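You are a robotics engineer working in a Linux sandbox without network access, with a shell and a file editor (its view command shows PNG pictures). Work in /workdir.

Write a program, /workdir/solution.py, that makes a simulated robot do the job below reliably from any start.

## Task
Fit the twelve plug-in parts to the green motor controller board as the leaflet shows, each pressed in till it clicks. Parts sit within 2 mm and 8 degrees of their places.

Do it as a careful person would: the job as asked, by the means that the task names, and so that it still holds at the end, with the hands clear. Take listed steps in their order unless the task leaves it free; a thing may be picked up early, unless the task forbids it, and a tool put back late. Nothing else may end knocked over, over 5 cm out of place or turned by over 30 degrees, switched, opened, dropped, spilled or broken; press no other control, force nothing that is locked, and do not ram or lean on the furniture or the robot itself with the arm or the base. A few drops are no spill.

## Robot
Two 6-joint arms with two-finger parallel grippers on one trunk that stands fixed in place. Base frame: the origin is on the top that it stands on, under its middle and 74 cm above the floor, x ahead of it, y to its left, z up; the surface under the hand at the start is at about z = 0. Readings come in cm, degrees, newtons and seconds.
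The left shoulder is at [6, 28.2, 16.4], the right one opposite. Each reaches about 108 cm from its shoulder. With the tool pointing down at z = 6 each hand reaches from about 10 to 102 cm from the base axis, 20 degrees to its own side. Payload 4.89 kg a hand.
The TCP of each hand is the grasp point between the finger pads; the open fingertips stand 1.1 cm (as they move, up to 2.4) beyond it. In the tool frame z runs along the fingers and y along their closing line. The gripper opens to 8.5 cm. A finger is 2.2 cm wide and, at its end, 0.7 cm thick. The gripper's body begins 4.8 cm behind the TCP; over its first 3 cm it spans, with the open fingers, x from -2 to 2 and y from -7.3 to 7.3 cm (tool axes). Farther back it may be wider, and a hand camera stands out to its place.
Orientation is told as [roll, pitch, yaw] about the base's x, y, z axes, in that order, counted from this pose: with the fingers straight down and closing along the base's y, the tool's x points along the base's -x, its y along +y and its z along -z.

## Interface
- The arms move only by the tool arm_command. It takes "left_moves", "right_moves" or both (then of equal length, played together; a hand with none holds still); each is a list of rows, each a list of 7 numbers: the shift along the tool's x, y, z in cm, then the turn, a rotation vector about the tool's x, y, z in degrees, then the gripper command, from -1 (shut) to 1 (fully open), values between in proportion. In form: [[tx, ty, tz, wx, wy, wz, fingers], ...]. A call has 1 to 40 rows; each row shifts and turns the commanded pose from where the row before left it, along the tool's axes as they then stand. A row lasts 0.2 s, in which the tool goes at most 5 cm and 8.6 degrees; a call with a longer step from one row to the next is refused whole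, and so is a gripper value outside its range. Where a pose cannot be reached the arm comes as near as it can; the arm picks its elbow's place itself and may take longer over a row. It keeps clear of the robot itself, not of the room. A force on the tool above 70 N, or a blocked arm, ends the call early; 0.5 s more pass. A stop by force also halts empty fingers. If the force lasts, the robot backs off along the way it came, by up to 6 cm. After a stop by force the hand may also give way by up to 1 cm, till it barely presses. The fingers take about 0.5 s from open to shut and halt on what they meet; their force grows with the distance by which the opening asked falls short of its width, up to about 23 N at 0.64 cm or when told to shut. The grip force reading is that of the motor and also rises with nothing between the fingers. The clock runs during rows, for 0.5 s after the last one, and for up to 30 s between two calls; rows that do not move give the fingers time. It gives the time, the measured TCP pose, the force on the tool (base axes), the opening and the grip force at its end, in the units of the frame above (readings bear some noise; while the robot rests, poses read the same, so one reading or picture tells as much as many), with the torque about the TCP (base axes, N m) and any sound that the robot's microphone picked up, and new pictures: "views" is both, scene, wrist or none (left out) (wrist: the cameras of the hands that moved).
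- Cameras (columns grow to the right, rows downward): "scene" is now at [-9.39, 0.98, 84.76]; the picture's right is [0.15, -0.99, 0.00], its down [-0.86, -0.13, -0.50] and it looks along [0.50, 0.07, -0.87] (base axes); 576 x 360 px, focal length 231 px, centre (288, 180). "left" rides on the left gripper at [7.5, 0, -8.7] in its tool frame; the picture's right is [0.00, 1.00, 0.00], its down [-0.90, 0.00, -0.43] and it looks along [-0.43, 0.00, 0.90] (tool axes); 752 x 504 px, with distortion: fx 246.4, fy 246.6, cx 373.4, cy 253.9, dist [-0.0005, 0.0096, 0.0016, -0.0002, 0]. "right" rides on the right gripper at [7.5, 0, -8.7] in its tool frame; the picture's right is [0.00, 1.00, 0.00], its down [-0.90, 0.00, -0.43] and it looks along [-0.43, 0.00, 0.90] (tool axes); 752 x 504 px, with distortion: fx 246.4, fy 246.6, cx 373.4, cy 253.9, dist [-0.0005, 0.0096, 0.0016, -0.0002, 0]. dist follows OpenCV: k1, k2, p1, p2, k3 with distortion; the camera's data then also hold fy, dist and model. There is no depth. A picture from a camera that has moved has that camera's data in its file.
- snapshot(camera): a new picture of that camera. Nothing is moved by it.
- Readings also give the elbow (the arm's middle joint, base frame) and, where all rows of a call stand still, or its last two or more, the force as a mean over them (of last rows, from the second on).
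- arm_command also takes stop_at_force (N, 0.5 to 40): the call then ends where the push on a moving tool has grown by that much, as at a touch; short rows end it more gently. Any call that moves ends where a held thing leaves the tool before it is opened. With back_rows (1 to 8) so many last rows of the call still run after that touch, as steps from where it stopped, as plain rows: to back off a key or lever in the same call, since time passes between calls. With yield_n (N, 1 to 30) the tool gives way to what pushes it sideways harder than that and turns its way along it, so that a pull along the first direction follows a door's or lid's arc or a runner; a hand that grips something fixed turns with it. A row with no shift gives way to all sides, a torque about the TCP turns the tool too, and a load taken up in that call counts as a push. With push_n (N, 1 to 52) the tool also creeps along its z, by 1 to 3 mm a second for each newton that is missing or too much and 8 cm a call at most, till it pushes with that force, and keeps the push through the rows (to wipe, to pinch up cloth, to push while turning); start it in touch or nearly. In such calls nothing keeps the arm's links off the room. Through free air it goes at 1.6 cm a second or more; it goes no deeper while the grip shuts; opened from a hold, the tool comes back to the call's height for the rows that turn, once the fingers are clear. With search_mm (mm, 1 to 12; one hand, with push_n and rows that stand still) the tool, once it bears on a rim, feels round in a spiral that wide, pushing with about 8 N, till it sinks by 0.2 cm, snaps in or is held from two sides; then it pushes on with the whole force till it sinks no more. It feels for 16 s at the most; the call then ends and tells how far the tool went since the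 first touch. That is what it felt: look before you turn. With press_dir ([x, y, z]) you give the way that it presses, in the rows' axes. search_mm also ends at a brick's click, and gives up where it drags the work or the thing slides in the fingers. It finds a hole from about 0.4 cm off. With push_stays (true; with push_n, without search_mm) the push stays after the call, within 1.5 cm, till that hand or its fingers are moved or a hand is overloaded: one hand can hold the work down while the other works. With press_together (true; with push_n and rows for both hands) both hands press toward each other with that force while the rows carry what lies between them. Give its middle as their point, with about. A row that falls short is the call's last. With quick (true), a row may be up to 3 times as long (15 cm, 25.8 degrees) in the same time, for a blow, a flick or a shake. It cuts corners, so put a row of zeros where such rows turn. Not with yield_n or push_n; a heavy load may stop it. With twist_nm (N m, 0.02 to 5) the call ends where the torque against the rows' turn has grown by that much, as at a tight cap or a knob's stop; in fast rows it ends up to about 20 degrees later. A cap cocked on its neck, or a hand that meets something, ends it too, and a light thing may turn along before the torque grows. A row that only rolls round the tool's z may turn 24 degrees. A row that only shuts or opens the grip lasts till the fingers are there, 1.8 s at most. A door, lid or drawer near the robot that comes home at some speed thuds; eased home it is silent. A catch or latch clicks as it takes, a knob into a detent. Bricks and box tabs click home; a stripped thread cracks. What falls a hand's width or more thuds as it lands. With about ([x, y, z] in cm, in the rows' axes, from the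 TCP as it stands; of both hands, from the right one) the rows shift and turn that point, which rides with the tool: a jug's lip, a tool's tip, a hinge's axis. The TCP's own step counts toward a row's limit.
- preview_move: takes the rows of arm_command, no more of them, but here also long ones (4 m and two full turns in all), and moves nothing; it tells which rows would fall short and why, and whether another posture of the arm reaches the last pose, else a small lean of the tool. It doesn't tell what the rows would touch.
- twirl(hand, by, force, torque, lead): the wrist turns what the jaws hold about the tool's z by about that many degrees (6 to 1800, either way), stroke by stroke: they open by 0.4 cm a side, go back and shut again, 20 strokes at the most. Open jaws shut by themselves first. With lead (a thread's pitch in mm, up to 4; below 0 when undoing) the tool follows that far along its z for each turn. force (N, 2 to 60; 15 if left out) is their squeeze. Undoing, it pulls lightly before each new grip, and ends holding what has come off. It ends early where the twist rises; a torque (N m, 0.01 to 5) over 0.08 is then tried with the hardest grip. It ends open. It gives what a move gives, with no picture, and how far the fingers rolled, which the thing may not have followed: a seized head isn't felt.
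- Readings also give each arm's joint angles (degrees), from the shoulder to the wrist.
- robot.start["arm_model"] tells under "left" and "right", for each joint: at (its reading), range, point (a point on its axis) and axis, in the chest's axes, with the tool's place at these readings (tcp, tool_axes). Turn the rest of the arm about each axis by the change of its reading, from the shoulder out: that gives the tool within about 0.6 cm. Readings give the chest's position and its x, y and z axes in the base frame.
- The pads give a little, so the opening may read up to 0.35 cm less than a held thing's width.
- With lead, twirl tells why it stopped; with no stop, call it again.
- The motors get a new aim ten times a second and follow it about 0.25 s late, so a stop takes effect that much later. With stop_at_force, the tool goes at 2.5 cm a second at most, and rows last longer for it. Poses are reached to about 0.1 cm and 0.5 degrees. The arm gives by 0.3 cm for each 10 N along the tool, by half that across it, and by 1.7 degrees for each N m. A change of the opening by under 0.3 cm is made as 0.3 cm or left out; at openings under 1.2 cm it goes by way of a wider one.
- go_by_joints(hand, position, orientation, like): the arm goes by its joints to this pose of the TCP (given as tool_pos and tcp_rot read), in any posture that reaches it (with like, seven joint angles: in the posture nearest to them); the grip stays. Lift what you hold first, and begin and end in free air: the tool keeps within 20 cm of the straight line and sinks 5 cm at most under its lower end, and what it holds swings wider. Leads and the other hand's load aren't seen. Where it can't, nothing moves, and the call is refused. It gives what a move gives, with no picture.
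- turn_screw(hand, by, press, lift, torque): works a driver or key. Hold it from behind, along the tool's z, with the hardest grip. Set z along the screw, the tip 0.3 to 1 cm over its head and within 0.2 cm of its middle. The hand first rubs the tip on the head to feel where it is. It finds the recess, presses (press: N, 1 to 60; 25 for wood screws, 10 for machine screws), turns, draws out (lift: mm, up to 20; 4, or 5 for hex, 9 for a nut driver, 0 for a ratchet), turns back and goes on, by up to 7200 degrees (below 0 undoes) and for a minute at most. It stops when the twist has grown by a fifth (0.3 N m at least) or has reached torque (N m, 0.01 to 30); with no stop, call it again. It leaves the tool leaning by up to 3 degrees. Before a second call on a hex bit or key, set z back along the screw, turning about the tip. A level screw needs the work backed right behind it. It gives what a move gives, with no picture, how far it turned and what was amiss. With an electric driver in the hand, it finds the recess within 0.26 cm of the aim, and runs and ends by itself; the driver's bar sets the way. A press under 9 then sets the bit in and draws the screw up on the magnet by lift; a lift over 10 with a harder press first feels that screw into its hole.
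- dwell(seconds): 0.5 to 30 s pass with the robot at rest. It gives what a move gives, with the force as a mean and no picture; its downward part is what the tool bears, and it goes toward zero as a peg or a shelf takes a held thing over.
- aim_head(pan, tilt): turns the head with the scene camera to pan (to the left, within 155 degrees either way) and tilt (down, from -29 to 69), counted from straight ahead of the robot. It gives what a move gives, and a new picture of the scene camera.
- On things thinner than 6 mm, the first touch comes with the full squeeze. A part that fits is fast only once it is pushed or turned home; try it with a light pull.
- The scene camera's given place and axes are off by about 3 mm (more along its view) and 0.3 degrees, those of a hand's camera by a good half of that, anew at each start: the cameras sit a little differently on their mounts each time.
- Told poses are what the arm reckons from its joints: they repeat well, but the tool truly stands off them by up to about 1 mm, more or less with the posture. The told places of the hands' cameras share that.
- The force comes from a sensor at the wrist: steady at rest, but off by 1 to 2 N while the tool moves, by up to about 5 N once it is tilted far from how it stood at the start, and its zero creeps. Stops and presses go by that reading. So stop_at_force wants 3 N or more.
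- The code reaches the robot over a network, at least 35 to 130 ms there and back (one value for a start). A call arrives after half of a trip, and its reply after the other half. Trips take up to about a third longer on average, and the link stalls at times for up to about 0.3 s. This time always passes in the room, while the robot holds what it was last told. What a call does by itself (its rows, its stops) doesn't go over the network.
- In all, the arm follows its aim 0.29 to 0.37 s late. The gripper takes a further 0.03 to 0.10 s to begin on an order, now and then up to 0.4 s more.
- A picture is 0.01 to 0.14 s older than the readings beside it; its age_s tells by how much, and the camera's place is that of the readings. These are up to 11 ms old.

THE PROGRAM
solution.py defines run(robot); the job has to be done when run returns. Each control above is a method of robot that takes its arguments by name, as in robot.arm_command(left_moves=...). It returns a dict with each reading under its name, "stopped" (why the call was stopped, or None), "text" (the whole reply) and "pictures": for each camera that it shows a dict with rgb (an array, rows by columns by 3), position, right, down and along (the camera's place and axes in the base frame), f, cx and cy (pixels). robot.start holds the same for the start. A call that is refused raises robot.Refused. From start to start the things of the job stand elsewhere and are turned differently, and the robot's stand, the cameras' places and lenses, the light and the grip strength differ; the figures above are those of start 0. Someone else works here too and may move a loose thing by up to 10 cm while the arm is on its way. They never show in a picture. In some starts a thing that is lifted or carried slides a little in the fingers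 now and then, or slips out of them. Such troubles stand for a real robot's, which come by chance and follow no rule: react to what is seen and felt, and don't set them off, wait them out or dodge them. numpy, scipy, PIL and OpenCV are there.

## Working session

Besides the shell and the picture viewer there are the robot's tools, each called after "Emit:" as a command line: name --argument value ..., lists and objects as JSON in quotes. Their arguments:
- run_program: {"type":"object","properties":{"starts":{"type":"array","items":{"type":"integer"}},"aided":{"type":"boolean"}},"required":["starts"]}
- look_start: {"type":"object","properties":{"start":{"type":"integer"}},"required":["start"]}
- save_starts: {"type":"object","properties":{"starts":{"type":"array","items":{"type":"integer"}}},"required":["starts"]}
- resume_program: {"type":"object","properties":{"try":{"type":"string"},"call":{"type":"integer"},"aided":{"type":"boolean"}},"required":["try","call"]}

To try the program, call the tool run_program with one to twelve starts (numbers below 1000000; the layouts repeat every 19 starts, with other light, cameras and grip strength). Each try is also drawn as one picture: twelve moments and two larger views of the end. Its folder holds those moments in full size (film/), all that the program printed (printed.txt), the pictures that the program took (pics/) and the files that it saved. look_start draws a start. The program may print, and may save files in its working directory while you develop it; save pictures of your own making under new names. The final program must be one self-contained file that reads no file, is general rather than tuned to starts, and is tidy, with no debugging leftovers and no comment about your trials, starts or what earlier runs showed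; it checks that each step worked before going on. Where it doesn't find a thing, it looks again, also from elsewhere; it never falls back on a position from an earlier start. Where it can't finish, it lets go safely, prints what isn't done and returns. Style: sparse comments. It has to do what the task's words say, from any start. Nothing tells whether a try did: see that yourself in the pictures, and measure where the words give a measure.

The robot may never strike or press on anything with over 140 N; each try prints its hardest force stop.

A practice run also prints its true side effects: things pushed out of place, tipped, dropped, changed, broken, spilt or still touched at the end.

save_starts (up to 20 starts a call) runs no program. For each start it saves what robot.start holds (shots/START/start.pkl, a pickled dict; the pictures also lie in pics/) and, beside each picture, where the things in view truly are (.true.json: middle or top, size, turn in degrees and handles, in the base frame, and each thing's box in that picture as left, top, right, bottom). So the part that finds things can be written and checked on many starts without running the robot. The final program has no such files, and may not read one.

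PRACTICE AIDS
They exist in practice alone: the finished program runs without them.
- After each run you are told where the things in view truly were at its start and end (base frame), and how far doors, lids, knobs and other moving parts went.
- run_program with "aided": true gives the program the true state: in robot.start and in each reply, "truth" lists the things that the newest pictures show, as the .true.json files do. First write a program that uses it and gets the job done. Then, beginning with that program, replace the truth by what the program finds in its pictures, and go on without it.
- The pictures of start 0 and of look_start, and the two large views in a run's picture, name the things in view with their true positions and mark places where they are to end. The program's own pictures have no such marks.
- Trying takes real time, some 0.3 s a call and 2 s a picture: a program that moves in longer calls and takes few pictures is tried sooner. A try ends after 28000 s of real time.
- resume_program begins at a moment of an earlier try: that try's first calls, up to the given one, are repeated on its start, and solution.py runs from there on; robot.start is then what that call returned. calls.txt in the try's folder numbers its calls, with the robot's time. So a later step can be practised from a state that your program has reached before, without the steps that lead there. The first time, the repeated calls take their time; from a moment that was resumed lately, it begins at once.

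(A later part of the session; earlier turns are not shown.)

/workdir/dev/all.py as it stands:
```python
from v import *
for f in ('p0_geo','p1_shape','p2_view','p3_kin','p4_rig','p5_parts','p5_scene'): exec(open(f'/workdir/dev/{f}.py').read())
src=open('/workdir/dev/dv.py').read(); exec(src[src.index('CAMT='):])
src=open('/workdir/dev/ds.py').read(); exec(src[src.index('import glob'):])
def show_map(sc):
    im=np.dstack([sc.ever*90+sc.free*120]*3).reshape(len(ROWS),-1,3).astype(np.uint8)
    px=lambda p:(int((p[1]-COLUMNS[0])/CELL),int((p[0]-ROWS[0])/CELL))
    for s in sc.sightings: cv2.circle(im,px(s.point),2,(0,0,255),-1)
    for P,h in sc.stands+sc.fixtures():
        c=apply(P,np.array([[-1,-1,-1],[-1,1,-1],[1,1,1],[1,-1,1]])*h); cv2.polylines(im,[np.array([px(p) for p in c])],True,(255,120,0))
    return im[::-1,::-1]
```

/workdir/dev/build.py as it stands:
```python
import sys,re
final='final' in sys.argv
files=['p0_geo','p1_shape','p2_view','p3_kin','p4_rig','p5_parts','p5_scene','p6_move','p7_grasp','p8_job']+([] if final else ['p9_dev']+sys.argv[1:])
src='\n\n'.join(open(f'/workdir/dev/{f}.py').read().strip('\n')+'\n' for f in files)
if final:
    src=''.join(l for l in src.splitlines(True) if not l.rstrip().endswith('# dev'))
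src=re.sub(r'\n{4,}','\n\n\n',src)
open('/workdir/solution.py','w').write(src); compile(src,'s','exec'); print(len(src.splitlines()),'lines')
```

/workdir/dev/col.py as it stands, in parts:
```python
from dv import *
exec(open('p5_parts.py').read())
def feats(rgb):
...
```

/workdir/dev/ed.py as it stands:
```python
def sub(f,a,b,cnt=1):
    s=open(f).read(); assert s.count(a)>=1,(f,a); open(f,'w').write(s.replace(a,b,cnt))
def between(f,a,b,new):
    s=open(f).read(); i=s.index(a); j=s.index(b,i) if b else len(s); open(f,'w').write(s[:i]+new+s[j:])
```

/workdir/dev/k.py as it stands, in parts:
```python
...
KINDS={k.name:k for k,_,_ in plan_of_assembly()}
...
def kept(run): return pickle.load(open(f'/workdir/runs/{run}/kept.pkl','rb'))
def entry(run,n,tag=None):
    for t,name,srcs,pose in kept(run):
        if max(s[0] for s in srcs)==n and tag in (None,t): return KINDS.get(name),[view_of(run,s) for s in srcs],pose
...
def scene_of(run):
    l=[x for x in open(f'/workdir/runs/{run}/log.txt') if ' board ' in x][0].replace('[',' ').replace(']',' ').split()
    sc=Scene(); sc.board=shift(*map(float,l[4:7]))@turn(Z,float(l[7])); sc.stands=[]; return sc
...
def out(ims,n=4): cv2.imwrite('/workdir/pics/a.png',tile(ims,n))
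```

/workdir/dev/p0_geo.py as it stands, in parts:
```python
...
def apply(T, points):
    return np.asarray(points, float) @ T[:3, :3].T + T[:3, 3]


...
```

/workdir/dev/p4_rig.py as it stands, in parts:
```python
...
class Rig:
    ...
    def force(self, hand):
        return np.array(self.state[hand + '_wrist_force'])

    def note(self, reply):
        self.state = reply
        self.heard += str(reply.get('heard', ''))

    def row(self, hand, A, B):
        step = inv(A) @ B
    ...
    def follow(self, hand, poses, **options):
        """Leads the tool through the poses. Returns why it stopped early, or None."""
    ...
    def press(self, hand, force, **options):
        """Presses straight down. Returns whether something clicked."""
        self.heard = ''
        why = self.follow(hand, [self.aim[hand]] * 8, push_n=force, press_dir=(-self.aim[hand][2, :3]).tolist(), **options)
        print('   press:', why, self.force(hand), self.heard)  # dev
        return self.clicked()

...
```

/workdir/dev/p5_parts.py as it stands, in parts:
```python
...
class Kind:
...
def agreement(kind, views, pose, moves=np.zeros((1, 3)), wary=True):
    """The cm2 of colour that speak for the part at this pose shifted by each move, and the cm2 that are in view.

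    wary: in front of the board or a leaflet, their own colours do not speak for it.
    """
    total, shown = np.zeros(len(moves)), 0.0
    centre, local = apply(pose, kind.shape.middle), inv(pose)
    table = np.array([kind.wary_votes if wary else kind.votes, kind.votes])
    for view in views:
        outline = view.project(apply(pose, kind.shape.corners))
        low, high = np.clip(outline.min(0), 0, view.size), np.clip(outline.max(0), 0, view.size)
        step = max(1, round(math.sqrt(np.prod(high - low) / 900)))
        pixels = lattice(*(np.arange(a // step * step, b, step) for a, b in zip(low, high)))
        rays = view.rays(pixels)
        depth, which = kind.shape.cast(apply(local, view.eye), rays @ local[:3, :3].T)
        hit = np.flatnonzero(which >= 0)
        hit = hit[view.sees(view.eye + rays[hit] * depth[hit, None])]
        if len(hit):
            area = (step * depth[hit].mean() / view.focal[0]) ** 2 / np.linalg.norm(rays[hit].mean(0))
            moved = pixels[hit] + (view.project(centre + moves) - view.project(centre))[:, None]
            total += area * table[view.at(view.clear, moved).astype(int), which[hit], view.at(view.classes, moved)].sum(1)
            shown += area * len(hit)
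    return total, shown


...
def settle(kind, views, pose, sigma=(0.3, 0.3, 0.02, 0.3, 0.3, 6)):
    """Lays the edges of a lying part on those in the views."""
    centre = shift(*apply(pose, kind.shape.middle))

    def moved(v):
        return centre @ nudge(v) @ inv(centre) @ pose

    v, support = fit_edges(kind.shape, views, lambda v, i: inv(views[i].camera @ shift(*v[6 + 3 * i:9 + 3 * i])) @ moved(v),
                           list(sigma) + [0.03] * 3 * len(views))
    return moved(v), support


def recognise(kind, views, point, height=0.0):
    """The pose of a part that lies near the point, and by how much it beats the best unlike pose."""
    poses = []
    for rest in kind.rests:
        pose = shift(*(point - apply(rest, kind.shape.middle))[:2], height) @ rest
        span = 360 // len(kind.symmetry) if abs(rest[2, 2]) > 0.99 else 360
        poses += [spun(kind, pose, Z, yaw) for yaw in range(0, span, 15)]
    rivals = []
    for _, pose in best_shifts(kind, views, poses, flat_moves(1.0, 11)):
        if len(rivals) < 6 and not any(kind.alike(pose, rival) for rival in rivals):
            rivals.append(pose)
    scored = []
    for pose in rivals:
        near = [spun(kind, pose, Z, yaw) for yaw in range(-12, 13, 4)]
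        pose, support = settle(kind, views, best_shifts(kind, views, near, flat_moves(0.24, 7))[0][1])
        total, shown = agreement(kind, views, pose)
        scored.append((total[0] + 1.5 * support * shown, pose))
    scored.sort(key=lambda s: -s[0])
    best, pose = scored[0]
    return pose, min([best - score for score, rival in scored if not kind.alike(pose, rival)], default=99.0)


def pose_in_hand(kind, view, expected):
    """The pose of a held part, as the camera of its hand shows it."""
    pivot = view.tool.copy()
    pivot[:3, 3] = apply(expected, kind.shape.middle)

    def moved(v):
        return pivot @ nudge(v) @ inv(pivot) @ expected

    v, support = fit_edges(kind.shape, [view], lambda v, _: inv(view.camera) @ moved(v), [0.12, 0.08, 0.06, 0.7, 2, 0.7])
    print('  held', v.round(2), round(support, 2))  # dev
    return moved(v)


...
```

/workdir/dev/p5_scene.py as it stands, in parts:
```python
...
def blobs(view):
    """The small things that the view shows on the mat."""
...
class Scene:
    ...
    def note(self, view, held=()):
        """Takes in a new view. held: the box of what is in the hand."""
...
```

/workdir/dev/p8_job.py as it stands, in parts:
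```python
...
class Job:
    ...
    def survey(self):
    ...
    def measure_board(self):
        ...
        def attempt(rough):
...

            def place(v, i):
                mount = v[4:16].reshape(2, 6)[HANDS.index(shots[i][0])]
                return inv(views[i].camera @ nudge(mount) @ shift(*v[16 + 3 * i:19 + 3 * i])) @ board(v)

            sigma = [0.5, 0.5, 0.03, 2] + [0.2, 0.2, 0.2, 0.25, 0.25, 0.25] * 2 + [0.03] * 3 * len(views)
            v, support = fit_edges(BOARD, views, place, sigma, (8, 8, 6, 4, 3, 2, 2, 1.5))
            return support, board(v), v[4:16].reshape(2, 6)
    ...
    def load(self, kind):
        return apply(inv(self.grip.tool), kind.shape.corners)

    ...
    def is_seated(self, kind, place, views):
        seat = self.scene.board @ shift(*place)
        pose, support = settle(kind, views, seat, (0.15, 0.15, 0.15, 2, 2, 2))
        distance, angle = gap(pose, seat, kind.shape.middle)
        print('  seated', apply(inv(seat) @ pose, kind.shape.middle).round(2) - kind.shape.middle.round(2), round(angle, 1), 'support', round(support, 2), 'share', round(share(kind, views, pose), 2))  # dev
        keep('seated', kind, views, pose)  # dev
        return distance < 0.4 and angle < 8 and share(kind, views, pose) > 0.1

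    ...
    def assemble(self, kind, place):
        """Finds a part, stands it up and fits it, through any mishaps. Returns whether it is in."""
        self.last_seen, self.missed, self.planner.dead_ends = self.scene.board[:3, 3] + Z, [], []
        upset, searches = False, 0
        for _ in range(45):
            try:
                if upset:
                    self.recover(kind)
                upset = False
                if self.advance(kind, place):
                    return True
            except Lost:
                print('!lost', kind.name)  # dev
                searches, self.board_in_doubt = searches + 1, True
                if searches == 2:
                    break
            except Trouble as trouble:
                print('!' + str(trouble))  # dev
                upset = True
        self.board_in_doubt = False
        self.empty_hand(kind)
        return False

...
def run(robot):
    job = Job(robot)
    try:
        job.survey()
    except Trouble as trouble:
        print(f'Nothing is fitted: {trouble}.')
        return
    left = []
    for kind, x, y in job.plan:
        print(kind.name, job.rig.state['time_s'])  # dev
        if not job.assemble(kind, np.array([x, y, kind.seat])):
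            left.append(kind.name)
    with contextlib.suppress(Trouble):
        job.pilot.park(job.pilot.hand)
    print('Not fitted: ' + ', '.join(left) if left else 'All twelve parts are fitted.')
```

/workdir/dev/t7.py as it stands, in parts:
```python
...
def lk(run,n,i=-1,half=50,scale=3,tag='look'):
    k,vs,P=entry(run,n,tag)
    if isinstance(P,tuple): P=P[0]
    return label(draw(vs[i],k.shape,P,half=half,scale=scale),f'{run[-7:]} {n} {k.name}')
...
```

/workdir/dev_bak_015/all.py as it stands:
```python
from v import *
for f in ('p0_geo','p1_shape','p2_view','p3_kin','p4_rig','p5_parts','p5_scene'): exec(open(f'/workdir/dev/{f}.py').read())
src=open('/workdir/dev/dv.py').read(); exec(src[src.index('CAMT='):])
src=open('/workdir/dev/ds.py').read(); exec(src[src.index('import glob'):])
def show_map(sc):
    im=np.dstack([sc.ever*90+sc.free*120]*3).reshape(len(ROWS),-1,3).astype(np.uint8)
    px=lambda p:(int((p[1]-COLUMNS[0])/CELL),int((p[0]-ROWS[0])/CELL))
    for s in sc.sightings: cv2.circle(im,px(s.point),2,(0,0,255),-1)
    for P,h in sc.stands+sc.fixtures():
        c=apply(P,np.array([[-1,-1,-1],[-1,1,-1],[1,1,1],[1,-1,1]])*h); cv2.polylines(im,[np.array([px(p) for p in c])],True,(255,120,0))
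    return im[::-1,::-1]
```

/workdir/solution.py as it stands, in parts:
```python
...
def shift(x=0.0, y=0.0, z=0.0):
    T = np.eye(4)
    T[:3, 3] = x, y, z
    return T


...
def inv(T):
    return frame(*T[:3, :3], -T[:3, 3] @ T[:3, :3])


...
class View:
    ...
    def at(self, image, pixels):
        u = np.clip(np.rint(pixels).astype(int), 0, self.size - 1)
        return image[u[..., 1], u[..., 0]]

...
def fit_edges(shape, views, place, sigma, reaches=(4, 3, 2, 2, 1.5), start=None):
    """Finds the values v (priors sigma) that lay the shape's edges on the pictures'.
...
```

```bash
cd /workdir/runs/017_start9; ls; grep -n -i "force" calls.txt | head -30; grep -n '!' log.txt | head -60
```

```text
calls.txt
film
film.png
kept.pkl
log.txt
pics
printed.txt
solution.py
25:193 !DROP grey terminal block[1.1 5.9]
84:446 !DROP orange terminal block[-5.4  4.4]
126:635 !the left arm stopped: stopped in row 8 (left hand): the held thing left the tool; the commanded pose is now the measured one
149:757 !DROP green terminal block[-11.3  -0.5]
156:811 !the left arm stopped: stopped in row 18 (left hand): the held thing left the tool; the commanded pose is now the measured one
196:993 !DROP yellow fuse[5.1 0.4]
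201:1029 !the yellow fuse did not come away
269:1311 !the left arm stopped: stopped in row 17 (left hand): the held thing left the tool; the commanded pose is now the measured one
293:1420 !DROP processor module[ 2.5 -4. ]
352:1680 !DROP motor driver[-12.    2.1]
376:1789 !the left arm stopped: stopped in row 12 (left hand): the held thing left the tool; the commanded pose is now the measured one
405:1928 !DROP motor driver[-11.4   0.3]
454:2133 !DROP relay[7.3 4.6]
504:2349 !DROP relay[12.  -0.5]
547:2539 !DROP display module[-5.6 -4.4]
581:2699 !DROP knob[-2.6  0.2]
590:2742 !the left arm stopped: stopped in row 3 (left hand): the held thing left the tool; the commanded pose is now the measured one
595:2776 !the knob did not come away
600:2805 !the knob did not come away
605:2835 !the knob did not come away
```

```bash
cd /workdir/runs/017_start9; head -5 calls.txt | cut -c1-300; grep -n -i "stop" calls.txt | grep -v stop_at_force | head -20 | cut -c1-300; sed -n 575,660p log.txt | cut -c1-220; cat printed.txt | head -20
```

```text
1 1.7 s arm_command
2 2.6 s arm_command
3 2.7 s preview_move
4 7.1 s arm_command
5 7.1 s preview_move
2669 knob 4140.9
2675   look right [ 31.  -13.5   1. ] up [ 0. -0.  1.] margin 6.3 [0.86]
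2679   look right [ 31.  -13.5   0.9] up [ 0. -0.  1.] margin 12.8 [0.86, 0.87]
2686   pick right tilt 0 w 2.2 to None share 0.86 support 0.59 gap [0.04 0.15]
2693   held [-0.02  0.04 -0.01  0.2   0.34 -0.  ] 0.41
2693   true tool [ 0.07 -0.05 -0.03] base [0.09 0.   0.03] tilt 1 expected 0 yaw 112
2699 !DROP knob[-2.6  0.2]
2725   stray depth 1.05
2725   stray [32.67  7.77  3.45] up [ 0.26  0.16 -0.95] 1.26
2729   snatch left [32.3  8.9  5.6] w 2.2 3.0 tilt 29 tip [-0.   0.   0.1]
2733   snatched 1.88
2735    tug [0.8 3.7 2.4] 0.04
2737    tug [-3.   6.  16.5] 0.69
2739    tug [-3.4  7.7 13.6] 0.7
2741    tug [-2.3  7.4  8.1] 0.71
2742 !the left arm stopped: stopped in row 3 (left hand): the held thing left the tool; the commanded pose is now the measured one
2766   stray depth 1.0
2766   stray [32.96  7.65  3.37] up [ 0.13  0.81 -0.57] 1.33
2770   snatch left [32.9  7.2  6.6] w 0.8 3.1 tilt 0 tip [-0.  -0.5  0.8]
2774   snatched 0.0
2776 !the knob did not come away
2795   stray depth 1.01
2795   stray [32.95  7.76  3.33] up [-0.    0.58 -0.81] 1.31
2799   snatch left [32.8  7.7  6.6] w 1.0 3.7 tilt 25 tip [ 0.3 -0.9  1.1]
2803   snatched 0.0
2805 !the knob did not come away
2824   stray depth 1.02
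2824   stray [33.21  7.71  3.26] up [-0.27 -0.18 -0.95] 1.3
2828   snatch left [33.3  8.   6.3] w 2.1 3.6 tilt 25 tip [-0.2 -0.7  0.9]
2833   snatched 0.0
2835 !the knob did not come away
2854   stray depth 1.02
2854   stray [33.22  7.74  3.19] up [ 0.07 -0.11 -0.99] 1.32
2858   snatch left [33.2  8.4  5.8] w 2.2 3.6 tilt 25 tip [-0.  -0.4  0.4]
2862   snatched 2.08
2864    tug [ 0.8 -0.3 -0.1] 0.16
2866    tug [ 0.2 -0.3 -0.8] 0.31
2868    tug [ 0.2 -0.3 -1.1] 0.47
2870    tug [ 0.  -0.1 -0.6] 0.56
2872    tug [-0.3 -0.1 -0.4] 0.76
2878   put [38.23 25.85  1.37] tilt 0 dz 0.1
2898   stray depth 0.0
2902   look left [38.1 26.1  1. ] up [-0.9  0.4 -0. ] margin 0.5 [0.68]
2906   look left [37.9 26.3  1.1] up [-0.9  0.4 -0. ] margin 0.8 [0.67, 0.86]
2910   look left [37.9 26.3  1.1] up [-0.9  0.4 -0. ] margin 1.2 [0.62, 0.8, 0.94]
2914   look left [37.8 26.4  1.1] up [-0.9  0.4 -0. ] margin 2.8 [0.6, 0.82, 0.95, 0.94]
2922   pick right tilt 45 w 2.18 to [-0.  0.  1.] share 0.72 support 0.3 gap [0.07 2.6 ]
2929   held [ 0.05  0.04  0.    0.02  0.57 -0.01] 0.25
2929   true tool [0.12 0.01 0.01] base [ 0.04 -0.08  0.08] tilt 94 expected 90 yaw -71
2935   held [-0.    0.03  0.   -0.04  1.84  0.04] 0.29
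2935   true tool [0.05 0.03 0.02] base [-0.01 -0.03 -0.05] tilt 3 expected 0 yaw 156
2938   put [ 36.88 -14.56   1.04] tilt 47 dz 0.14
2945   look right [ 36.8 -14.6   1. ] up [0. 0. 1.] margin 6.6 [0.85]
2949   look right [ 36.8 -14.6   0.9] up [ 0. -0.  1.] margin 12.2 [0.85, 0.85]
2956   pick right tilt 0 w 2.2 to None share 0.86 support 0.51 gap [0.02 0.4 ]
2963   held [ 0.01  0.07  0.    0.24  0.51 -0.  ] 0.47
2963   true tool [ 0.    0.06 -0.  ] base [-0.04  0.04  0.  ] tilt 1 expected 0 yaw 49
2967   held [-0.02  0.09 -0.01  0.18  0.33  0.  ] 0.42
2967   true tool [-0.04  0.05 -0.02] base [-0.02  0.06  0.02] tilt 1 expected 1 yaw 48
2967   seat [ 0.01 -0.01  0.01 -0.03  0.02  0.01] 0.61
2971   held [-0.02  0.09 -0.01  0.19  0.31 -0.  ] 0.41
2971   true tool [-0.06  0.05 -0.04] base [-0.01  0.07  0.04] tilt 1 expected 0 yaw 48
2971   seat [ 0.03 -0.01 -0.   -0.03  0.01  0.01] 0.59
2975   ready [-0.01  0.03  2.04]
2976   in [-0.04 -0.03  0.91] 
2977    press: stopped in row 8 (right hand): it sank and bears again, or is held from two sides; the commanded pose is now the measured one [-1.  -0.9  0.9] snap
2977   pressed [-0.01 -0.02 -0.04]
2998   seated [-0.01 -0.    0.  ] 0.4 support 0.49 share 0.51
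3001 All twelve parts are fitted.
3001 cpu 359
 hand): the held thi | 993 !DROP yellow fuse[5.1 0.4] | 1029 !the yellow fuse did not come away | 1311 !the left arm stopped: stopped in row 17 (left hand): the held th | 1420 !DROP processor module[ 2.5 -4. ] | 1680 !DROP motor driver[-12.    2.1] | 1789 !the left arm stopped: stopped in row 12 (left hand): the held th | 1928 !DROP motor driver[-11.4   0.3] | 2133 !DROP relay[7.3 4.6] | 2349 !DROP relay[12.  -0.5] | 2539 !DROP display module[-5.6 -4.4] | 2699 !DROP knob[-2.6  0.2] | 2742 !the left arm stopped: stopped in row 3 (left hand): the held thi | 2776 !the knob did not come away | 2805 !the knob did not come away | 2835 !the knob did not come away | 3001 All twelve parts are fitted.
```

```bash
cd /workdir/runs/017_start9; grep -n -i "70\|force" log.txt | grep -v "true tool\|look\|seat\|held" | head -20 | cut -c1-250; grep -n "press:" log.txt | cut -c1-220 | awk '{print $1,$(NF-4),$(NF-3),$(NF-2),$(NF-1),$NF}'; grep -n "tug" log.txt | cut -c1-100 | head -80
```

```text
85:470   stray depth 1.32
86:470   stray [34.58 11.95  3.24] up [ 0.09  0.93 -0.35] 1.37
282:1370   ready [0.02 0.03 1.26]
461:2170    tug [ 0.1  0.1 -0.1] 0.43
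486:2270   in [ 0.03 -0.01  0.11] 
593:2770   snatch left [32.9  7.2  6.6] w 0.8 3.1 tilt 0 tip [-0.  -0.5  0.8]
613:2870    tug [ 0.  -0.1 -0.6] 0.56
67:367 [ 0.7 -0.1 1.5] snap
117:589 [ 0.6 -2.8 1.8] snap
179:910 [-0.1 0.5 1. ] snap
244:1200 [ 0.3 -0.6 0.8] snap
284:1372 one [0.6 0.4 0.1] snap
343:1632 [ 0.5 -0.9 0.9] snap
367:1746 one [0.2 0.8 0.5] snap
437:2055 [ 0.8 0.4 -0.4] snap
487:2271 one [-0.1 -1.1 0.1] snap
537:2487 one [-3.5 -1.5 2.1] snap
572:2649 one [-0.1 0.3 -0.1] snap
640:2977 one [-1. -0.9 0.9] snap
30:230    tug [-2.7 -3.1 -1.7] 0.03
31:232    tug [-3.3 -3.7 -2.5] 0.17
32:234    tug [-3.2 -3.2 -2.6] 0.36
33:236    tug [-2.6 -3.6 -2.4] 0.48
34:238    tug [-0.2  0.2 -1.1] 0.74
89:481    tug [ 0.3 -0.1  0.1] 0.16
90:483    tug [ 0.  -0.2 -0.1] 0.33
91:485    tug [-0.1 -0.5  0. ] 0.49
92:487    tug [ 0.1 -0.2 -0.1] 0.63
93:489    tug [ 0.  -0.3 -0.2] 0.78
208:1071    tug [ 0.1 -0.1 -0.1] 0.18
209:1073    tug [ 0.3  0.1 -0.5] 0.28
210:1075    tug [ 0.  -0.1 -1. ] 0.48
211:1077    tug [ 0.2  0.1 -0.3] 0.56
212:1079    tug [ 0.1  0.2 -0.3] 0.78
298:1458    tug [-0.3  0.1 -0.5] 0.1
299:1460    tug [-0.3  0.2 -0.9] 0.28
300:1462    tug [-0.4  0.2 -0.8] 0.36
301:1464    tug [-0.3  0.5 -0.7] 0.59
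302:1466    tug [-0.5  0.3 -0.6] 0.66
303:1468    tug [-0.4  0.2 -0.5] 0.86
459:2166    tug [ 0.1 -0.1  0.3] 0.16
460:2168    tug [-0.2  0.2  0.1] 0.31
461:2170    tug [ 0.1  0.1 -0.1] 0.43
462:2172    tug [-0.6  0.3 -0.6] 0.62
463:2174    tug [-0.6  0.2 -0.8] 0.75
509:2383    tug [ 0.4 -0.1 -0.7] 0.09
510:2385    tug [-0.1  0.2 -0.9] 0.26
511:2387    tug [ 0.  -0.1 -0.9] 0.41
512:2389    tug [-0.2 -0.2 -0.9] 0.56
513:2391    tug [-0.3 -0.1 -0.6] 0.74
552:2577    tug [-0.2  0.6 -0.3] 0.19
553:2579    tug [-0.6  0.7 -0.2] 0.28
554:2581    tug [ 0.1  0.8 -0.6] 0.47
555:2583    tug [ 0.1  0.5 -0.6] 0.6
556:2585    tug [ 0.4  0.4 -0.5] 0.75
586:2735    tug [0.8 3.7 2.4] 0.04
587:2737    tug [-3.   6.  16.5] 0.69
588:2739    tug [-3.4  7.7 13.6] 0.7
589:2741    tug [-2.3  7.4  8.1] 0.71
610:2864    tug [ 0.8 -0.3 -0.1] 0.16
611:2866    tug [ 0.2 -0.3 -0.8] 0.31
612:2868    tug [ 0.2 -0.3 -1.1] 0.47
613:2870    tug [ 0.  -0.1 -0.6] 0.56
614:2872    tug [-0.3 -0.1 -0.4] 0.76
```

```bash
cd /workdir/runs/017_start9; sed -n 24,34p log.txt | cut -c1-200; sed -n 196,214p log.txt | cut -c1-200; sed -n 219,232p calls.txt; sed -n 1018,1030p calls.txt; sed -n 2826,2836p calls.txt; cat ../../dev/k.py ../../dev/t7.py
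```

```text
189   true tool [ 0.05  0.04 -0.01] base [0.04 0.05 0.01] tilt 0 expected 0 yaw 1
193 !DROP grey terminal block[1.1 5.9]
220   stray depth 1.16
220   stray [30.92  4.55  3.16] up [-0.01  1.   -0.06] 1.2
224   snatch left [30.4  3.9  4.8] w 1.7 3.1 tilt 0 tip [-0.5 -0.7 -0.8]
228   snatched 1.72
230    tug [-2.7 -3.1 -1.7] 0.03
232    tug [-3.3 -3.7 -2.5] 0.17
234    tug [-3.2 -3.2 -2.6] 0.36
236    tug [-2.6 -3.6 -2.4] 0.48
238    tug [-0.2  0.2 -1.1] 0.74
993 !DROP yellow fuse[5.1 0.4]
1019   stray depth 1.09
1019   stray [39.02 -2.08  3.08] up [ 0.32  0.9  -0.29] 1.39
1023   snatch left [38.2 -2.1  5.7] w 2.2 3.6 tilt 17 tip [-0.1  0.   0.3]
1027   snatched 0.0
1029 !the yellow fuse did not come away
1048   stray depth 0.0
1052   look left [47. -2.  1.] up [-1.  0.  0.] margin 0.4 [0.87]
1056   look left [47.  -1.9  0.8] up [-1.  0.  0.] margin 1.3 [0.85, 0.98]
1060   look left [47.  -1.9  0.8] up [-1.  0.  0.] margin 2.4 [0.87, 0.98, 0.89]
1064   snatch left [47.  -1.9  2.4] w 1.3 2.7 tilt 0 tip [-0.  -0.  -0.8]
1069   snatched 1.32
1071    tug [ 0.1 -0.1 -0.1] 0.18
1073    tug [ 0.3  0.1 -0.5] 0.28
1075    tug [ 0.  -0.1 -1. ] 0.48
1077    tug [ 0.2  0.1 -0.3] 0.56
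1079    tug [ 0.1  0.2 -0.3] 0.78
1085   put [44.56 -1.9   0.73] tilt 0 dz -0.03
1092   look left [44.6 -1.8  1. ] up [-1. -0.  0.] margin 0.5 [0.96]
219 355.8 s dwell
220 355.9 s snapshot
221 361.5 s arm_command
222 361.6 s preview_move
223 363.7 s arm_command
224 363.8 s preview_move
225 364.7 s arm_command
226 367.1 s arm_command
227 368.1 s dwell
228 369.7 s arm_command
229 370.6 s arm_command
230 371.7 s dwell
231 372.6 s arm_command
232 373.7 s dwell
1018 1609.1 s dwell
1019 1609.2 s snapshot
1020 1613.5 s arm_command
1021 1613.6 s preview_move
1022 1616.7 s arm_command
1023 1616.8 s preview_move
1024 1617.7 s arm_command
1025 1620.1 s arm_command
1026 1621.2 s dwell
1027 1622.9 s arm_command
1028 1624.5 s arm_command
1029 1625.4 s arm_command
1030 1626.3 s arm_command
2826 4391.4 s preview_move
2827 4394.2 s arm_command
2828 4394.3 s preview_move
2829 4395.2 s arm_command
2830 4397.6 s arm_command
2831 4398.6 s dwell
2832 4399.9 s arm_command
2833 4400.5 s arm_command
2834 4402.2 s arm_command
2835 4403.2 s arm_command
2836 4404.1 s arm_command
from all import *
import sys,glob
def keep(*a): pass
KINDS={k.name:k for k,_,_ in plan_of_assembly()}
@functools.lru_cache(None)
def files(run):
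    fs=sorted(glob.glob(f'/workdir/runs/{run}/pics/*png'),key=lambda f:int(f.split('/')[-1].split('_')[0]))[3:]
    return dict(zip([int(l.split()[0]) for l in open(f'/workdir/runs/{run}/calls.txt') if 'snapshot' in l],fs))
def view_of(run,src):
    n,hand,pic,tool,op,mount=src
    pic=dict(pic); pic['rgb']=cv2.imread(files(run)[n])[:,:,::-1]
    v=View(pic,tool,op,mount); v.n=n; v.hand=hand; v.op=op; return v
def kept(run): return pickle.load(open(f'/workdir/runs/{run}/kept.pkl','rb'))
def entry(run,n,tag=None):
    for t,name,srcs,pose in kept(run):
        if max(s[0] for s in srcs)==n and tag in (None,t): return KINDS.get(name),[view_of(run,s) for s in srcs],pose
def label(im,t):
    im=im.copy(); cv2.putText(im,t,(4,16),0,.5,(255,255,255),1,cv2.LINE_AA); return im
def scene_of(run):
    l=[x for x in open(f'/workdir/runs/{run}/log.txt') if ' board ' in x][0].replace('[',' ').replace(']',' ').split()
    sc=Scene(); sc.board=shift(*map(float,l[4:7]))@turn(Z,float(l[7])); sc.stands=[]; return sc
def held(run,n,half=45,scale=3.5):
    k,(v,),P=entry(run,n,'held')
    if isinstance(P,tuple): P=P[0]
    return label(draw(v,k.shape,P,half=half,scale=scale),f'{run[-7:]} {n} {k.name}')
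def out(ims,n=4): cv2.imwrite('/workdir/pics/a.png',tile(ims,n))
from k import *
def lk(run,n,i=-1,half=50,scale=3,tag='look'):
    k,vs,P=entry(run,n,tag)
    if isinstance(P,tuple): P=P[0]
    return label(draw(vs[i],k.shape,P,half=half,scale=scale),f'{run[-7:]} {n} {k.name}')
if __name__=='__main__':
    out([lk('016_start8',234),lk('016_start8',355),lk('016_start9',237),lk('016_start9',439,1),lk('016_start9',1242,0),lk('016_start9',1242,1),lk('016_start9',2896,0),lk('016_start9',2896,1)]+[lk('016_start9',5067,i) for i in (0,1,2,4)],4)
```

```bash
cd /workdir/runs/017_start13; grep -n "display\|knob" log.txt | head; awk '$1>=2640 && $1<=2860' log.txt | cut -c1-200 | tail -32; echo; awk '$1>=2200 && $1<=2400' log.txt | cut -c1-170 | head -60
```

```text
556:2699 display module 4273.9
562:2726 !DROP display module[-2.6 -3. ]
591:2863 knob 4543.9
597:2890 !DROP knob[-0.4 -2.1]
602:2928 !the knob did not come away
607:2961 !the knob did not come away
612:2995 !the knob did not come away
617:3028 !the knob did not come away
2707   look left [13.5 18.5  0.8] up [0. 0. 1.] margin 4.3 [0.7, 0.73]
2715   pick right tilt 0 w 2.46 to None share 0.71 support 0.62 gap [0.09 0.12]
2722   held [-0.09 -0.02 -0.02  0.03  0.04 -0.16] 0.5
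2722   true tool [-0.15  0.02 -0.05] base [0.16 0.   0.05] tilt 0 expected 0 yaw 0
2726 !DROP display module[-2.6 -3. ]
2754   stray depth 1.5
2754   stray [23.82  1.9   3.16] up [ 0.01 -0.03  1.  ] 1.26
2758   snatch left [22.5 -1.9  4.8] w 3.6 5.0 tilt 0 tip [-1.4 -3.8 -0.6]
2762   snatched 3.59
2764    tug [-0.4  0.4 -0.4] 0.13
2766    tug [ 0.3 -0.1 -0.5] 0.28
2768    tug [ 0.3  0.1 -0.5] 0.43
2770    tug [ 0.2  0.  -0.8] 0.61
2772    tug [ 0.1  0.  -1. ] 0.69
2774    tug [ 0.  -0.4 -0.7] 0.88
2780   put [35.04 23.12  0.95] tilt 0 dz 0.05
2804   stray depth 0.0
2808   look left [34.3 23.6  1. ] up [-0.  0.  1.] margin 2.5 [0.72]
2812   look left [34.8 23.2  0.8] up [0. 0. 1.] margin 5.2 [0.73, 0.67]
2819   pick left tilt 0 w 2.46 to None share 0.77 support 0.67 gap [0.02 0.1 ]
2826   held [-0.   -0.03  0.01 -0.09  0.26  0.22] 0.54
2826   true tool [-0.07  0.06 -0.05] base [0.09 0.01 0.05] tilt 0 expected 1 yaw 0
2830   held [-0.07 -0.1  -0.01 -0.23  0.25  0.2 ] 0.59
2830   true tool [-0.05  0.05  0.02] base [ 0.05 -0.05 -0.02] tilt 1 expected 0 yaw 0
2830   seat [ 0.01 -0.06 -0.   -0.01 -0.    0.05] 0.43
2836   held [-0.06 -0.1  -0.01 -0.14  0.44  0.14] 0.58
2836   true tool [-0.07  0.05 -0.  ] base [ 0.05 -0.07  0.  ] tilt 1 expected 0 yaw 0
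2836   seat [-0.01 -0.05 -0.02 -0.01 -0.    0.08] 0.42
2840   ready [0.02 0.04 1.25]
2841   in [ 0.02 -0.    0.4 ] 
2842    press: stopped in row 8 (left hand): it sank and bears again, or is held from two sides; the commanded pose is now the measured one [-0.2  0.   1.2] snap
2842   pressed [-0.01 -0.02  0.01]

2201   put [36.98 39.3   1.09] tilt 20 dz 0.04
2208   look left [37.2 39.6  1. ] up [-0.  1.  0.] margin 4.8 [0.85]
2212   look left [37.  39.3  1.1] up [-0.  1.  0.] margin 13.2 [0.85, 0.87]
2219   pick left tilt 45 w 2.8 to [ 0. -0.  1.] share 0.99 support 0.56 gap [0.03 0.06]
2226   held [0.03 0.08 0.05 0.1  2.85 0.06] 0.57
2226   true tool [-0.05 -0.02 -0.02] base [ 0.02  0.05 -0.02] tilt 90 expected 90 yaw 0
2228 !the left arm stopped: stopped in row 19 (left hand): the held thing left the tool; the commanded pose is now the measured one
2254   stray depth 0.0
2290   look right [16.8 44.9  1. ] up [ 1. -0.  0.] margin 0.5 [0.51]
2315   look left [ 11.3 -18.2   1. ] up [-0.  0.  1.] margin 0.2 [-0.11]
2353 !lost relay
2376   stray depth 0.0
2393   look left [ 11.3 -18.2   1. ] up [1. 0. 0.] margin 0.1 [-0.03]
```

```bash
cd /workdir/runs/017_start13; awk '$1>=2393 && $1<=2500' log.txt | cut -c1-170 | head -14; cd ../../dev; cat > t8.py <<'E'
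from k import *
for t,name,srcs,pose in kept('017_start13'):
    n=max(s[0] for s in srcs)
    if t=='pairs' and (n>2880 or 2240<n<2400):
        tr=pose[2] or []
        print(n,[(x['name'][:14],np.round(x.get('centre',x.get('middle',[0])),2).tolist(),x.get('tilt')) for x in tr if any(w in x['name'] for w in ('display','relay','knob'))])
E
python t8.py
```

```text
2393   look left [ 11.3 -18.2   1. ] up [1. 0. 0.] margin 0.1 [-0.03]
2409   look left [17.3 45.5  1. ] up [-0. -0. -1.] margin 5.5 [0.41]
2413   look left [18.2 45.1  1.7] up [ 0.  0. -1.] margin 12.4 [0.41, 0.67]
2419   pick left tilt 45 w 2.11 to [1. 0. 0.] share 0.87 support 0.4 gap [0.03 0.16]
2426   held [-0.02 -0.    0.   -0.12 -0.15  0.18] 0.35
2426   true tool [-0.03  0.04 -0.1 ] base [0.09 0.05 0.05] tilt 180 expected 180 yaw -1
2431   held [-0.13 -0.02 -0.02 -0.16  2.74  0.09] 0.37
2431   true tool [-0.16  0.05 -0.13] base [-0.05  0.02  0.2 ] tilt 90 expected 90 yaw 167
2434   put [39.48 52.59  1.39] tilt 48 dz -0.04
2441   look left [39.5 53.   1. ] up [ 1.  0. -0.] margin 3.3 [0.95]
2445   look left [39.4 52.5  1.4] up [1. 0. 0.] margin 7.3 [0.95, 0.93]
2452   pick left tilt 45 w 2.12 to [-0. -0.  1.] share 0.95 support 0.48 gap [0.03 0.11]
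2459   held [-0.02  0.07 -0.02  0.04 -0.82  0.09] 0.43
2459   true tool [-0.14 -0.    0.19] base [ 0.   -0.03 -0.24] tilt 89 expected 90 yaw -112
2254 [('white relay', [18.3, 45.0, 1.7], 180), ('white relay', [28.6, -4.6, 4.1], 0), ('red display mo', [13.7, 18.5, 0.9], 0), ('black knob', [11.5, -18.3, 0.9], 0)]
2376 [('white relay', [18.3, 45.0, 1.7], 180), ('white relay', [28.6, -4.6, 4.1], 0), ('red display mo', [13.7, 18.5, 0.9], 0), ('black knob', [11.5, -18.3, 0.9], 0)]
2918 [('white relay', [28.6, -9.0, 4.1], 0), ('white relay', [28.6, -4.6, 4.1], 0), ('red display mo', [23.2, 5.6, 3.3], 0), ('black knob', [24.4, 0.4, 3.3], 93)]
2951 [('white relay', [28.6, -9.0, 4.1], 0), ('white relay', [28.6, -4.6, 4.1], 0), ('red display mo', [23.2, 5.6, 3.3], 0), ('black knob', [25.0, 0.7, 3.3], 93)]
2985 [('white relay', [28.6, -9.0, 4.1], 0), ('white relay', [28.6, -4.6, 4.1], 0), ('red display mo', [23.2, 5.6, 3.3], 0), ('black knob', [24.9, 0.6, 3.3], 93)]
3018 [('white relay', [28.6, -9.0, 4.1], 0), ('white relay', [28.6, -4.6, 4.1], 0), ('red display mo', [23.2, 5.6, 3.4], 0), ('black knob', [24.8, 0.6, 3.3], 93)]
3052 [('white relay', [28.6, -9.0, 4.1], 0), ('white relay', [28.6, -4.6, 4.1], 0), ('red display mo', [23.2, 5.6, 3.4], 0), ('black knob', [24.9, -0.5, 3.3], 93)]
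3100 [('white relay', [28.6, -9.0, 4.1], 0), ('white relay', [28.6, -4.6, 4.1], 0), ('red display mo', [23.2, 5.6, 3.4], 0), ('black knob', [32.0, -19.1, 1.1], 93)]
```

```bash
cd /workdir/dev; cat > t8.py <<'E'
from t7 import *
out([lk('017_start13',2290),lk('017_start13',2409),lk('017_start13',2413,0),lk('017_start13',2413,1)],4)
k,vs,P=entry('017_start13',2290,'look')
sc=scene_of('017_start13'); sc.note(vs[0])
print([(s.point.round(1),s.areas.round(1)) for s in blobs(vs[0]) if np.linalg.norm(s.point-(18,45,1))<5])
for name in ('relay','knob','grey terminal block'):
  for pt in ((16.8,44.9,1),(18,45,1)):
    kk=KINDS[name]; p,m=recognise(kk,vs,np.array(pt)); print(name,pt,agreement(kk,vs,p),apply(p,kk.shape.middle).round(1),p[2,:3].round(1),m)
E
python t8.py
```

```text
[(array([16.8, 44.9,  1. ]), array([0.1, 6. , 0. , 0. , 0. , 0. , 0. , 0. , 0. , 0. ]))]
relay (16.8, 44.9, 1) (array([4.04698645]), np.float64(7.88660945409356)) [16.3 44.9  1.4] [ 1. -0.  0.] 0.4975229175614393
relay (18, 45, 1) (array([2.40910998]), np.float64(7.898505082834903)) [18.4 44.9  1.7] [-0.  0. -1.] 2.9934585204438022
knob (16.8, 44.9, 1) (array([4.71465559]), np.float64(4.868791040277044)) [16.9 44.9  1.1] [-0.9  0.4 -0. ] 0.06485241767882943
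knob (18, 45, 1) (array([4.65110578]), np.float64(4.860645992714555)) [16.9 44.8  1.1] [-0.9  0.4 -0. ] 0.3697230364439701
grey terminal block (16.8, 44.9, 1) (array([-0.64799472]), np.float64(3.996404671350239)) [17.1 45.1  0.8] [-1. -0. -0.] 0.21159680051332358
grey terminal block (18, 45, 1) (array([-0.47905103]), np.float64(3.625134835152615)) [17.1 45.3  1. ] [ 0.  0. -1.] 0.06379756056239505
```

View /workdir/pics/a.png

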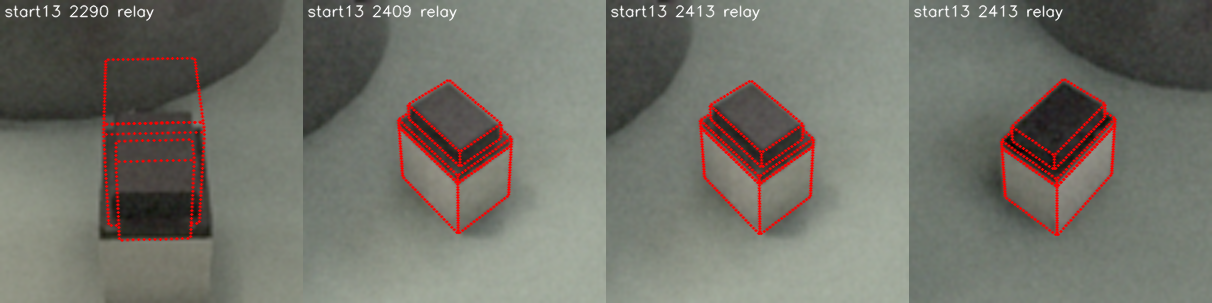

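```bash
cd /workdir; ls shots | head -30 | tr '\n' ' '; python - <<'E'
import json,glob
f=sorted(glob.glob('shots/0/pics/*scene*.true.json'))[0]
d=json.load(open(f))
for t in (d if isinstance(d,list) else d.get('things',d)): print(str(t)[:260])
E
grep -h '!' runs/*/log.txt | grep -v DROP | sed 's/^[0-9]* //' | cut -c1-60 | sed 's/row [0-9]*//' | sort | uniq -c | sort -rn | head -30; du -sh runs
```

```text
0 1 10 11 12 13 14 15 16 17 18 2 3 4 5 6 7 8 9 {'name': 'green terminal block', 'centre': [50.9, 3.6, 0.7], 'size': [3.2, 1.4, 2.1], 'yaw': 44.0, 'tilt': 90, 'foot_top_z': [0.0, 1.4], 'box': [297, 154, 305, 162]}
{'name': 'orange terminal block', 'centre': [44.2, 28.6, 0.7], 'size': [2.4, 1.4, 2.1], 'yaw': -98.0, 'tilt': 90, 'foot_top_z': [0.0, 1.4], 'box': [238, 161, 245, 167]}
{'name': 'pink fuse', 'centre': [26.3, 30.6, 0.7], 'size': [1.5, 1.3, 2.2], 'yaw': -111.0, 'tilt': 90, 'foot_top_z': [0.0, 1.3], 'box': [223, 197, 230, 204]}
{'name': 'yellow fuse', 'centre': [36.0, -30.4, 0.7], 'size': [1.5, 1.3, 2.2], 'yaw': 143.0, 'tilt': 90, 'foot_top_z': [0.0, 1.3]}
{'name': 'white relay', 'centre': [48.3, 19.9, 1.1], 'size': [2.8, 2.1, 3.4], 'yaw': -148.0, 'tilt': 90, 'foot_top_z': [0.0, 2.1], 'box': [259, 154, 268, 163]}
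{'name': 'white relay', 'centre': [24.3, -6.0, 1.1], 'size': [2.8, 2.1, 3.4], 'yaw': 97.0, 'tilt': 90, 'foot_top_z': [0.0, 2.1], 'box': [314, 212, 322, 222]}
{'name': 'purple motor driver', 'centre': [20.2, -22.4, 1.1], 'size': [2.1, 2.6, 2.1], 'yaw': 134.0, 'tilt': 0, 'foot_top_z': [0.0, 2.1], 'box': [356, 229, 365, 238]}
{'name': 'purple motor driver', 'centre': [23.4, 35.5, 1.1], 'size': [2.1, 2.6, 2.1], 'yaw': 108.0, 'tilt': 0, 'foot_top_z': [0.0, 2.1], 'box': [209, 201, 215, 208]}
{'name': 'blue processor module', 'centre': [47.0, -33.9, 0.8], 'size': [2.7, 5.0, 1.6], 'yaw': 17.0, 'tilt': 0, 'foot_top_z': [0.0, 1.6], 'box': [381, 173, 394, 180]}
{'name': 'red display module', 'centre': [35.8, 24.9, 0.9], 'size': [7.6, 3.6, 1.7], 'yaw': 78.0, 'tilt': 0, 'foot_top_z': [0.0, 1.7], 'box': [236, 175, 256, 188]}
{'name': 'black knob', 'centre': [25.7, -28.1, 0.9], 'size': [2.3, 2.3, 1.8], 'yaw': 109.0, 'tilt': 0, 'foot_top_z': [0.0, 1.8], 'box': [372, 218, 380, 225]}
{'name': 'leaflet', 'centre': [64.5, 3.2, 13.3], 'size': [42.0, 19.3, 26.5], 'yaw': -91.0, 'tilt': 0, 'foot_top_z': [0.0, 26.5], 'box': [257, 75, 366, 158]}
     44 !no way to take the motor driver
     43 !no way to take the yellow fuse
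     42 !no click knob
     14 !the knob did not go in
     12 !the left arm stopped: stopped in  (left hand): the he
      7 !the knob did not come away
      6 !the left arm stopped: stopped in  (left hand): the hel
      5 !the right arm stopped: stopped in  (right hand): the 
      4 !the knob is not in the fingers as it should be
      4 !the fingers met something on the way down
      4 !lost grey terminal block
      3 !the pink fuse did not come away
      2 !the right arm stopped: stopped in  (right hand): the h
      2 !the processor module did not come away
      2 !the grey terminal block did not come away
      2 !no way to take the grey terminal block
      2 !no relay was found
      1 !the yellow fuse did not come away
      1 !the relay is not in the fingers as it should be
      1 !the relay has moved
      1 !the relay did not come away
      1 !the display module has slid too far in the fingers
      1 !slid yellow fuse [-0.15 -0.07  0.04 -0.01 -3.27  0.02]
      1 !slid yellow fuse [-0.12  0.02  0.02  0.1  -7.28 -0.1 ]
      1 !slid yellow fuse [-0.01  0.09  0.03  0.15  5.29  0.06]
      1 !slid yellow fuse [ 0.1   0.07  0.04  0.12  5.8  -0.1 ]
      1 !slid yellow fuse [ 0.09  0.04  0.02  0.06  6.13 -0.05]
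      1 !slid relay [-0.19  0.03  0.02  0.01 -8.46 -0.05]
      1 !slid relay [-0.01  0.1   0.04  0.21 -0.56  0.32]
      1 !slid relay [ 0.07 -0.04  0.21 -0.01  5.85  0.04]
4.0G	runs
```

```bash
cd /workdir; python - <<'E'
import glob,re,numpy as np,collections
R=collections.defaultdict(list)
for f in sorted(glob.glob('runs/01[5-7]*/log.txt')):
    name=None
    for l in open(f):
        m=re.match(r'\d+ ([a-z ]+) [\d.]+$',l.strip())
        if m: name=m.group(1)
        if ' seated ' in l and 'support' in l:
            v=[float(x) for x in re.findall(r'-?\d+\.\d*',l.split('seated')[1])]
            R[name].append([np.linalg.norm(v[:3]),abs(v[2]),v[3],v[4],v[5]])
for k,v in R.items():
    v=np.array(v); print(k,len(v),'max d,dz,ang',v[:,:3].max(0).round(2),'min support,share',v[:,3:].min(0))
E
rm -rf runs/00* runs/01[0-3]*; du -sh runs
```

```text
grey terminal block 7 max d,dz,ang [0.27 0.22 1.1 ] min support,share [0.39 0.37]
orange terminal block 7 max d,dz,ang [0.18 0.13 2.  ] min support,share [0.32 0.67]
green terminal block 7 max d,dz,ang [0.19 0.16 3.5 ] min support,share [0.24 0.75]
yellow fuse 6 max d,dz,ang [0.09 0.04 0.8 ] min support,share [0.31 0.61]
pink fuse 7 max d,dz,ang [0.23 0.2  1.  ] min support,share [0.35 0.6 ]
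processor module 7 max d,dz,ang [0.09 0.06 0.9 ] min support,share [0.35 0.45]
motor driver 14 max d,dz,ang [0.27 0.19 1.  ] min support,share [0.35 0.7 ]
relay 13 max d,dz,ang [0.19 0.12 2.1 ] min support,share [0.37 0.52]
display module 7 max d,dz,ang [0.25 0.2  2.5 ] min support,share [0.51 0.52]
knob 7 max d,dz,ang [0.23 0.22 1.  ] min support,share [0.39 0.46]
  stray depth 53 max d,dz,ang [0.15 0.09 2.4 ] min support,share [0.3  0.42]
  snatched 3 max d,dz,ang [0.08 0.03 0.8 ] min support,share [0.43 0.42]
2.8G	runs
```

```bash
cd /workdir; for f in runs/01[5-7]*/log.txt; do echo $f $(grep ' board ' $f | head -1 | cut -c1-50) : $(grep ' seated ' $f | grep support | sed 's/.*\[\(.*\)\].*/\1/' | awk '{printf "%s ", $3}'); done
```

```text
runs/015_start0/log.txt 85 board 10 0.4 [37.74 0.13 -0. ] -89.9 [[0.09, : 0.22 0.13 0.16 -0.03 0.2 -0.02 0.17 0.05 -0.06 0.2 0.22
runs/015_start1/log.txt 85 board 10 0.49 [22.82 -9.97 -0.01] -89.99 [[0.04 : 0.04 0.07 0.03 0. 0.06 0.03 0.04 0.06 0.07 -0.01 0.05 -0.01
runs/015_start10/log.txt 85 board 10 0.53 [22.8 5.1 -0. ] -90.18 [[0.16, 0 : 0.01 0.04 -0.03 -0.05 -0.03 0. -0.02 -0.02 -0.05 0.07 0.01
runs/015_start12/log.txt 86 board 10 0.51 [32.85 -5.02 0. ] -90.09 [[0.19 : 0.12 0.05 0.04 -0.02 0.08 0.03 0.02 0.03 0.06 0.05 0.03 -0.02
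runs/015_start4/log.txt 85 board 10 0.49 [32.76 5. 0. ] -90.07 [[0.16 : -0.07 -0.03 -0.03 0.01 -0.04 -0.06 -0.19 -0.14 -0.01 -0.12 0.03 -0.1
runs/015_start6/log.txt 86 board 10 0.57 [37.76 -0.04 -0. ] -90.16 [[-0.0 : 0. -0.02 0.02 0.02 0. -0.02 -0.03 -0.01 0. 0. 0. 0.01
runs/015_start7/log.txt 86 board 10 0.42 [37.85 -0.05 -0. ] -90.08 [[0.06 : 0.03 0.06 0.03 0.04 0.03 0.05 0.02 0.05 0.07 0.07 0.1 0.08
runs/015_start8/log.txt :
runs/016_start8/log.txt 85 board 10 0.51 [27.74 0.07 0. ] -89.88 [[-0.1 : 0.03 0.01 -0.03 0.03 -0.02 -0.04 -0.01 0.04 0.01 0. 0.03
runs/016_start9/log.txt 85 board 10 0.56 [32.74 5.03 0. ] -90.06 [[0.21 : 0.01 0. 0.03 -0.02 -0.03 0.02 0. 0.03 -0.01
runs/017_start11/log.txt 85 board 10 0.52 [32.85 -0.04 0.01] -90.04 [[0.07 : 0. 0.02 0.01 0.01 0.06 0.06 0.02 0.03 0.02 0.04 0.06 0.08
runs/017_start13/log.txt 85 board 10 0.5 [27.7 -0.02 0.01] -90.15 [[0.09, : 0.03 0.05 -0.08 -0.02 -0.04 -0.09 -0.09 -0.02 -0.03 -0.01 0.02 0.01
runs/017_start9/log.txt 84 board 10 0.56 [32.75 5.02 0. ] -90.1 [[0.22, : -0.03 0.02 -0.03 -0.03 0.03 -0.02 -0.03 -0.02 0.04 0.03 0.05 0.
```

```bash
cd /workdir/dev; cp -r /workdir/dev /workdir/dev_bak_017; cat > e1.py <<'E'
from ed import *
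sub('p4_rig.py',"""        why = self.follow(hand, [self.aim[hand]] * 8, push_n=force, press_dir=(-self.aim[hand][2, :3]).tolist(), **options)
        print('   press:', why, self.force(hand), self.heard)  # dev
""","""        self.follow(hand, [self.aim[hand]] * 8, push_n=force, press_dir=(-self.aim[hand][2, :3]).tolist(), **options)
        print('   press:', self.state['stopped'], self.force(hand), self.heard)  # dev
""")
sub('p4_rig.py',"""        self.heard += str(reply.get('heard', ''))
""","""        self.heard += str(reply.get('heard', ''))
        if '70' in str(reply.get('stopped')): print('!force', reply['stopped'])  # dev
""")
sub('p5_parts.py',"""            total += area * table[view.at(view.clear, moved).astype(int), which[hit], view.at(view.classes, moved)].sum(1)
""","""            clear, classes = view.at(view.clear, moved).astype(int), view.at(view.classes, moved)
            total += area * table[clear, which[hit], classes].sum(1)
""")
sub('p5_parts.py',"""    v, support = fit_edges(kind.shape, views, lambda v, i: inv(views[i].camera @ shift(*v[6 + 3 * i:9 + 3 * i])) @ moved(v),
                           list(sigma) + [0.03] * 3 * len(views))
    return moved(v), support
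""","""    def place(v, i):
        return inv(views[i].camera @ shift(*v[6 + 3 * i:9 + 3 * i])) @ moved(v)

    v, support = fit_edges(kind.shape, views, place, list(sigma) + [0.03] * 3 * len(views))
    return moved(v), support
""")
sub('p5_parts.py',"def recognise(kind, views, point, height=0.0):","def recognise(kind, views, point):")
sub('p5_parts.py',"[:2], height) @ rest","[:2]) @ rest")
sub('p5_parts.py',"""    v, support = fit_edges(kind.shape, [view], lambda v, _: inv(view.camera) @ moved(v), [0.12, 0.08, 0.06, 0.7, 2, 0.7])
    print('  held', v.round(2), round(support, 2))  # dev
""","""    v, _ = fit_edges(kind.shape, [view], lambda v, _: inv(view.camera) @ moved(v), [0.12, 0.08, 0.06, 0.7, 2, 0.7])
    print('  held', v.round(2), round(_, 2))  # dev
""")
sub('p8_job.py',"pose, support = settle(kind, views, seat, (0.15, 0.15, 0.15, 2, 2, 2))","pose, _ = settle(kind, views, seat, (0.15, 0.15, 0.15, 2, 2, 2))")
sub('p8_job.py',"round(angle, 1), 'support', round(support, 2)","round(angle, 1), 'support', round(_, 2)")
sub('p8_job.py',"return distance < 0.4 and angle < 8","return distance < 0.5 and angle < 8")
sub('p8_job.py',"if searches == 2:","if searches == 3:")
sub('p8_job.py',"""    job = Job(robot)
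    try:
        job.survey()
    except Trouble as trouble:
        print(f'Nothing is fitted: {trouble}.')
        return
""","""    job = Job(robot)
    for _ in range(3):
        try:
            job.survey()
            break
        except Trouble as trouble:
            print(f'While surveying the table, {trouble}.')
    else:
        print('Nothing is fitted.')
        return
""")
E
python e1.py; python build.py final; cd ..; awk 'length>120{print FILENAME": "FNR": "length}' solution.py; python -m pyflakes solution.py 2>&1 | head; python -m pycodestyle --max-line-length=120 solution.py 2>&1 | head
```

```text
1907 lines
python3.13: No module named pyflakes
python3.13: No module named pycodestyle
```

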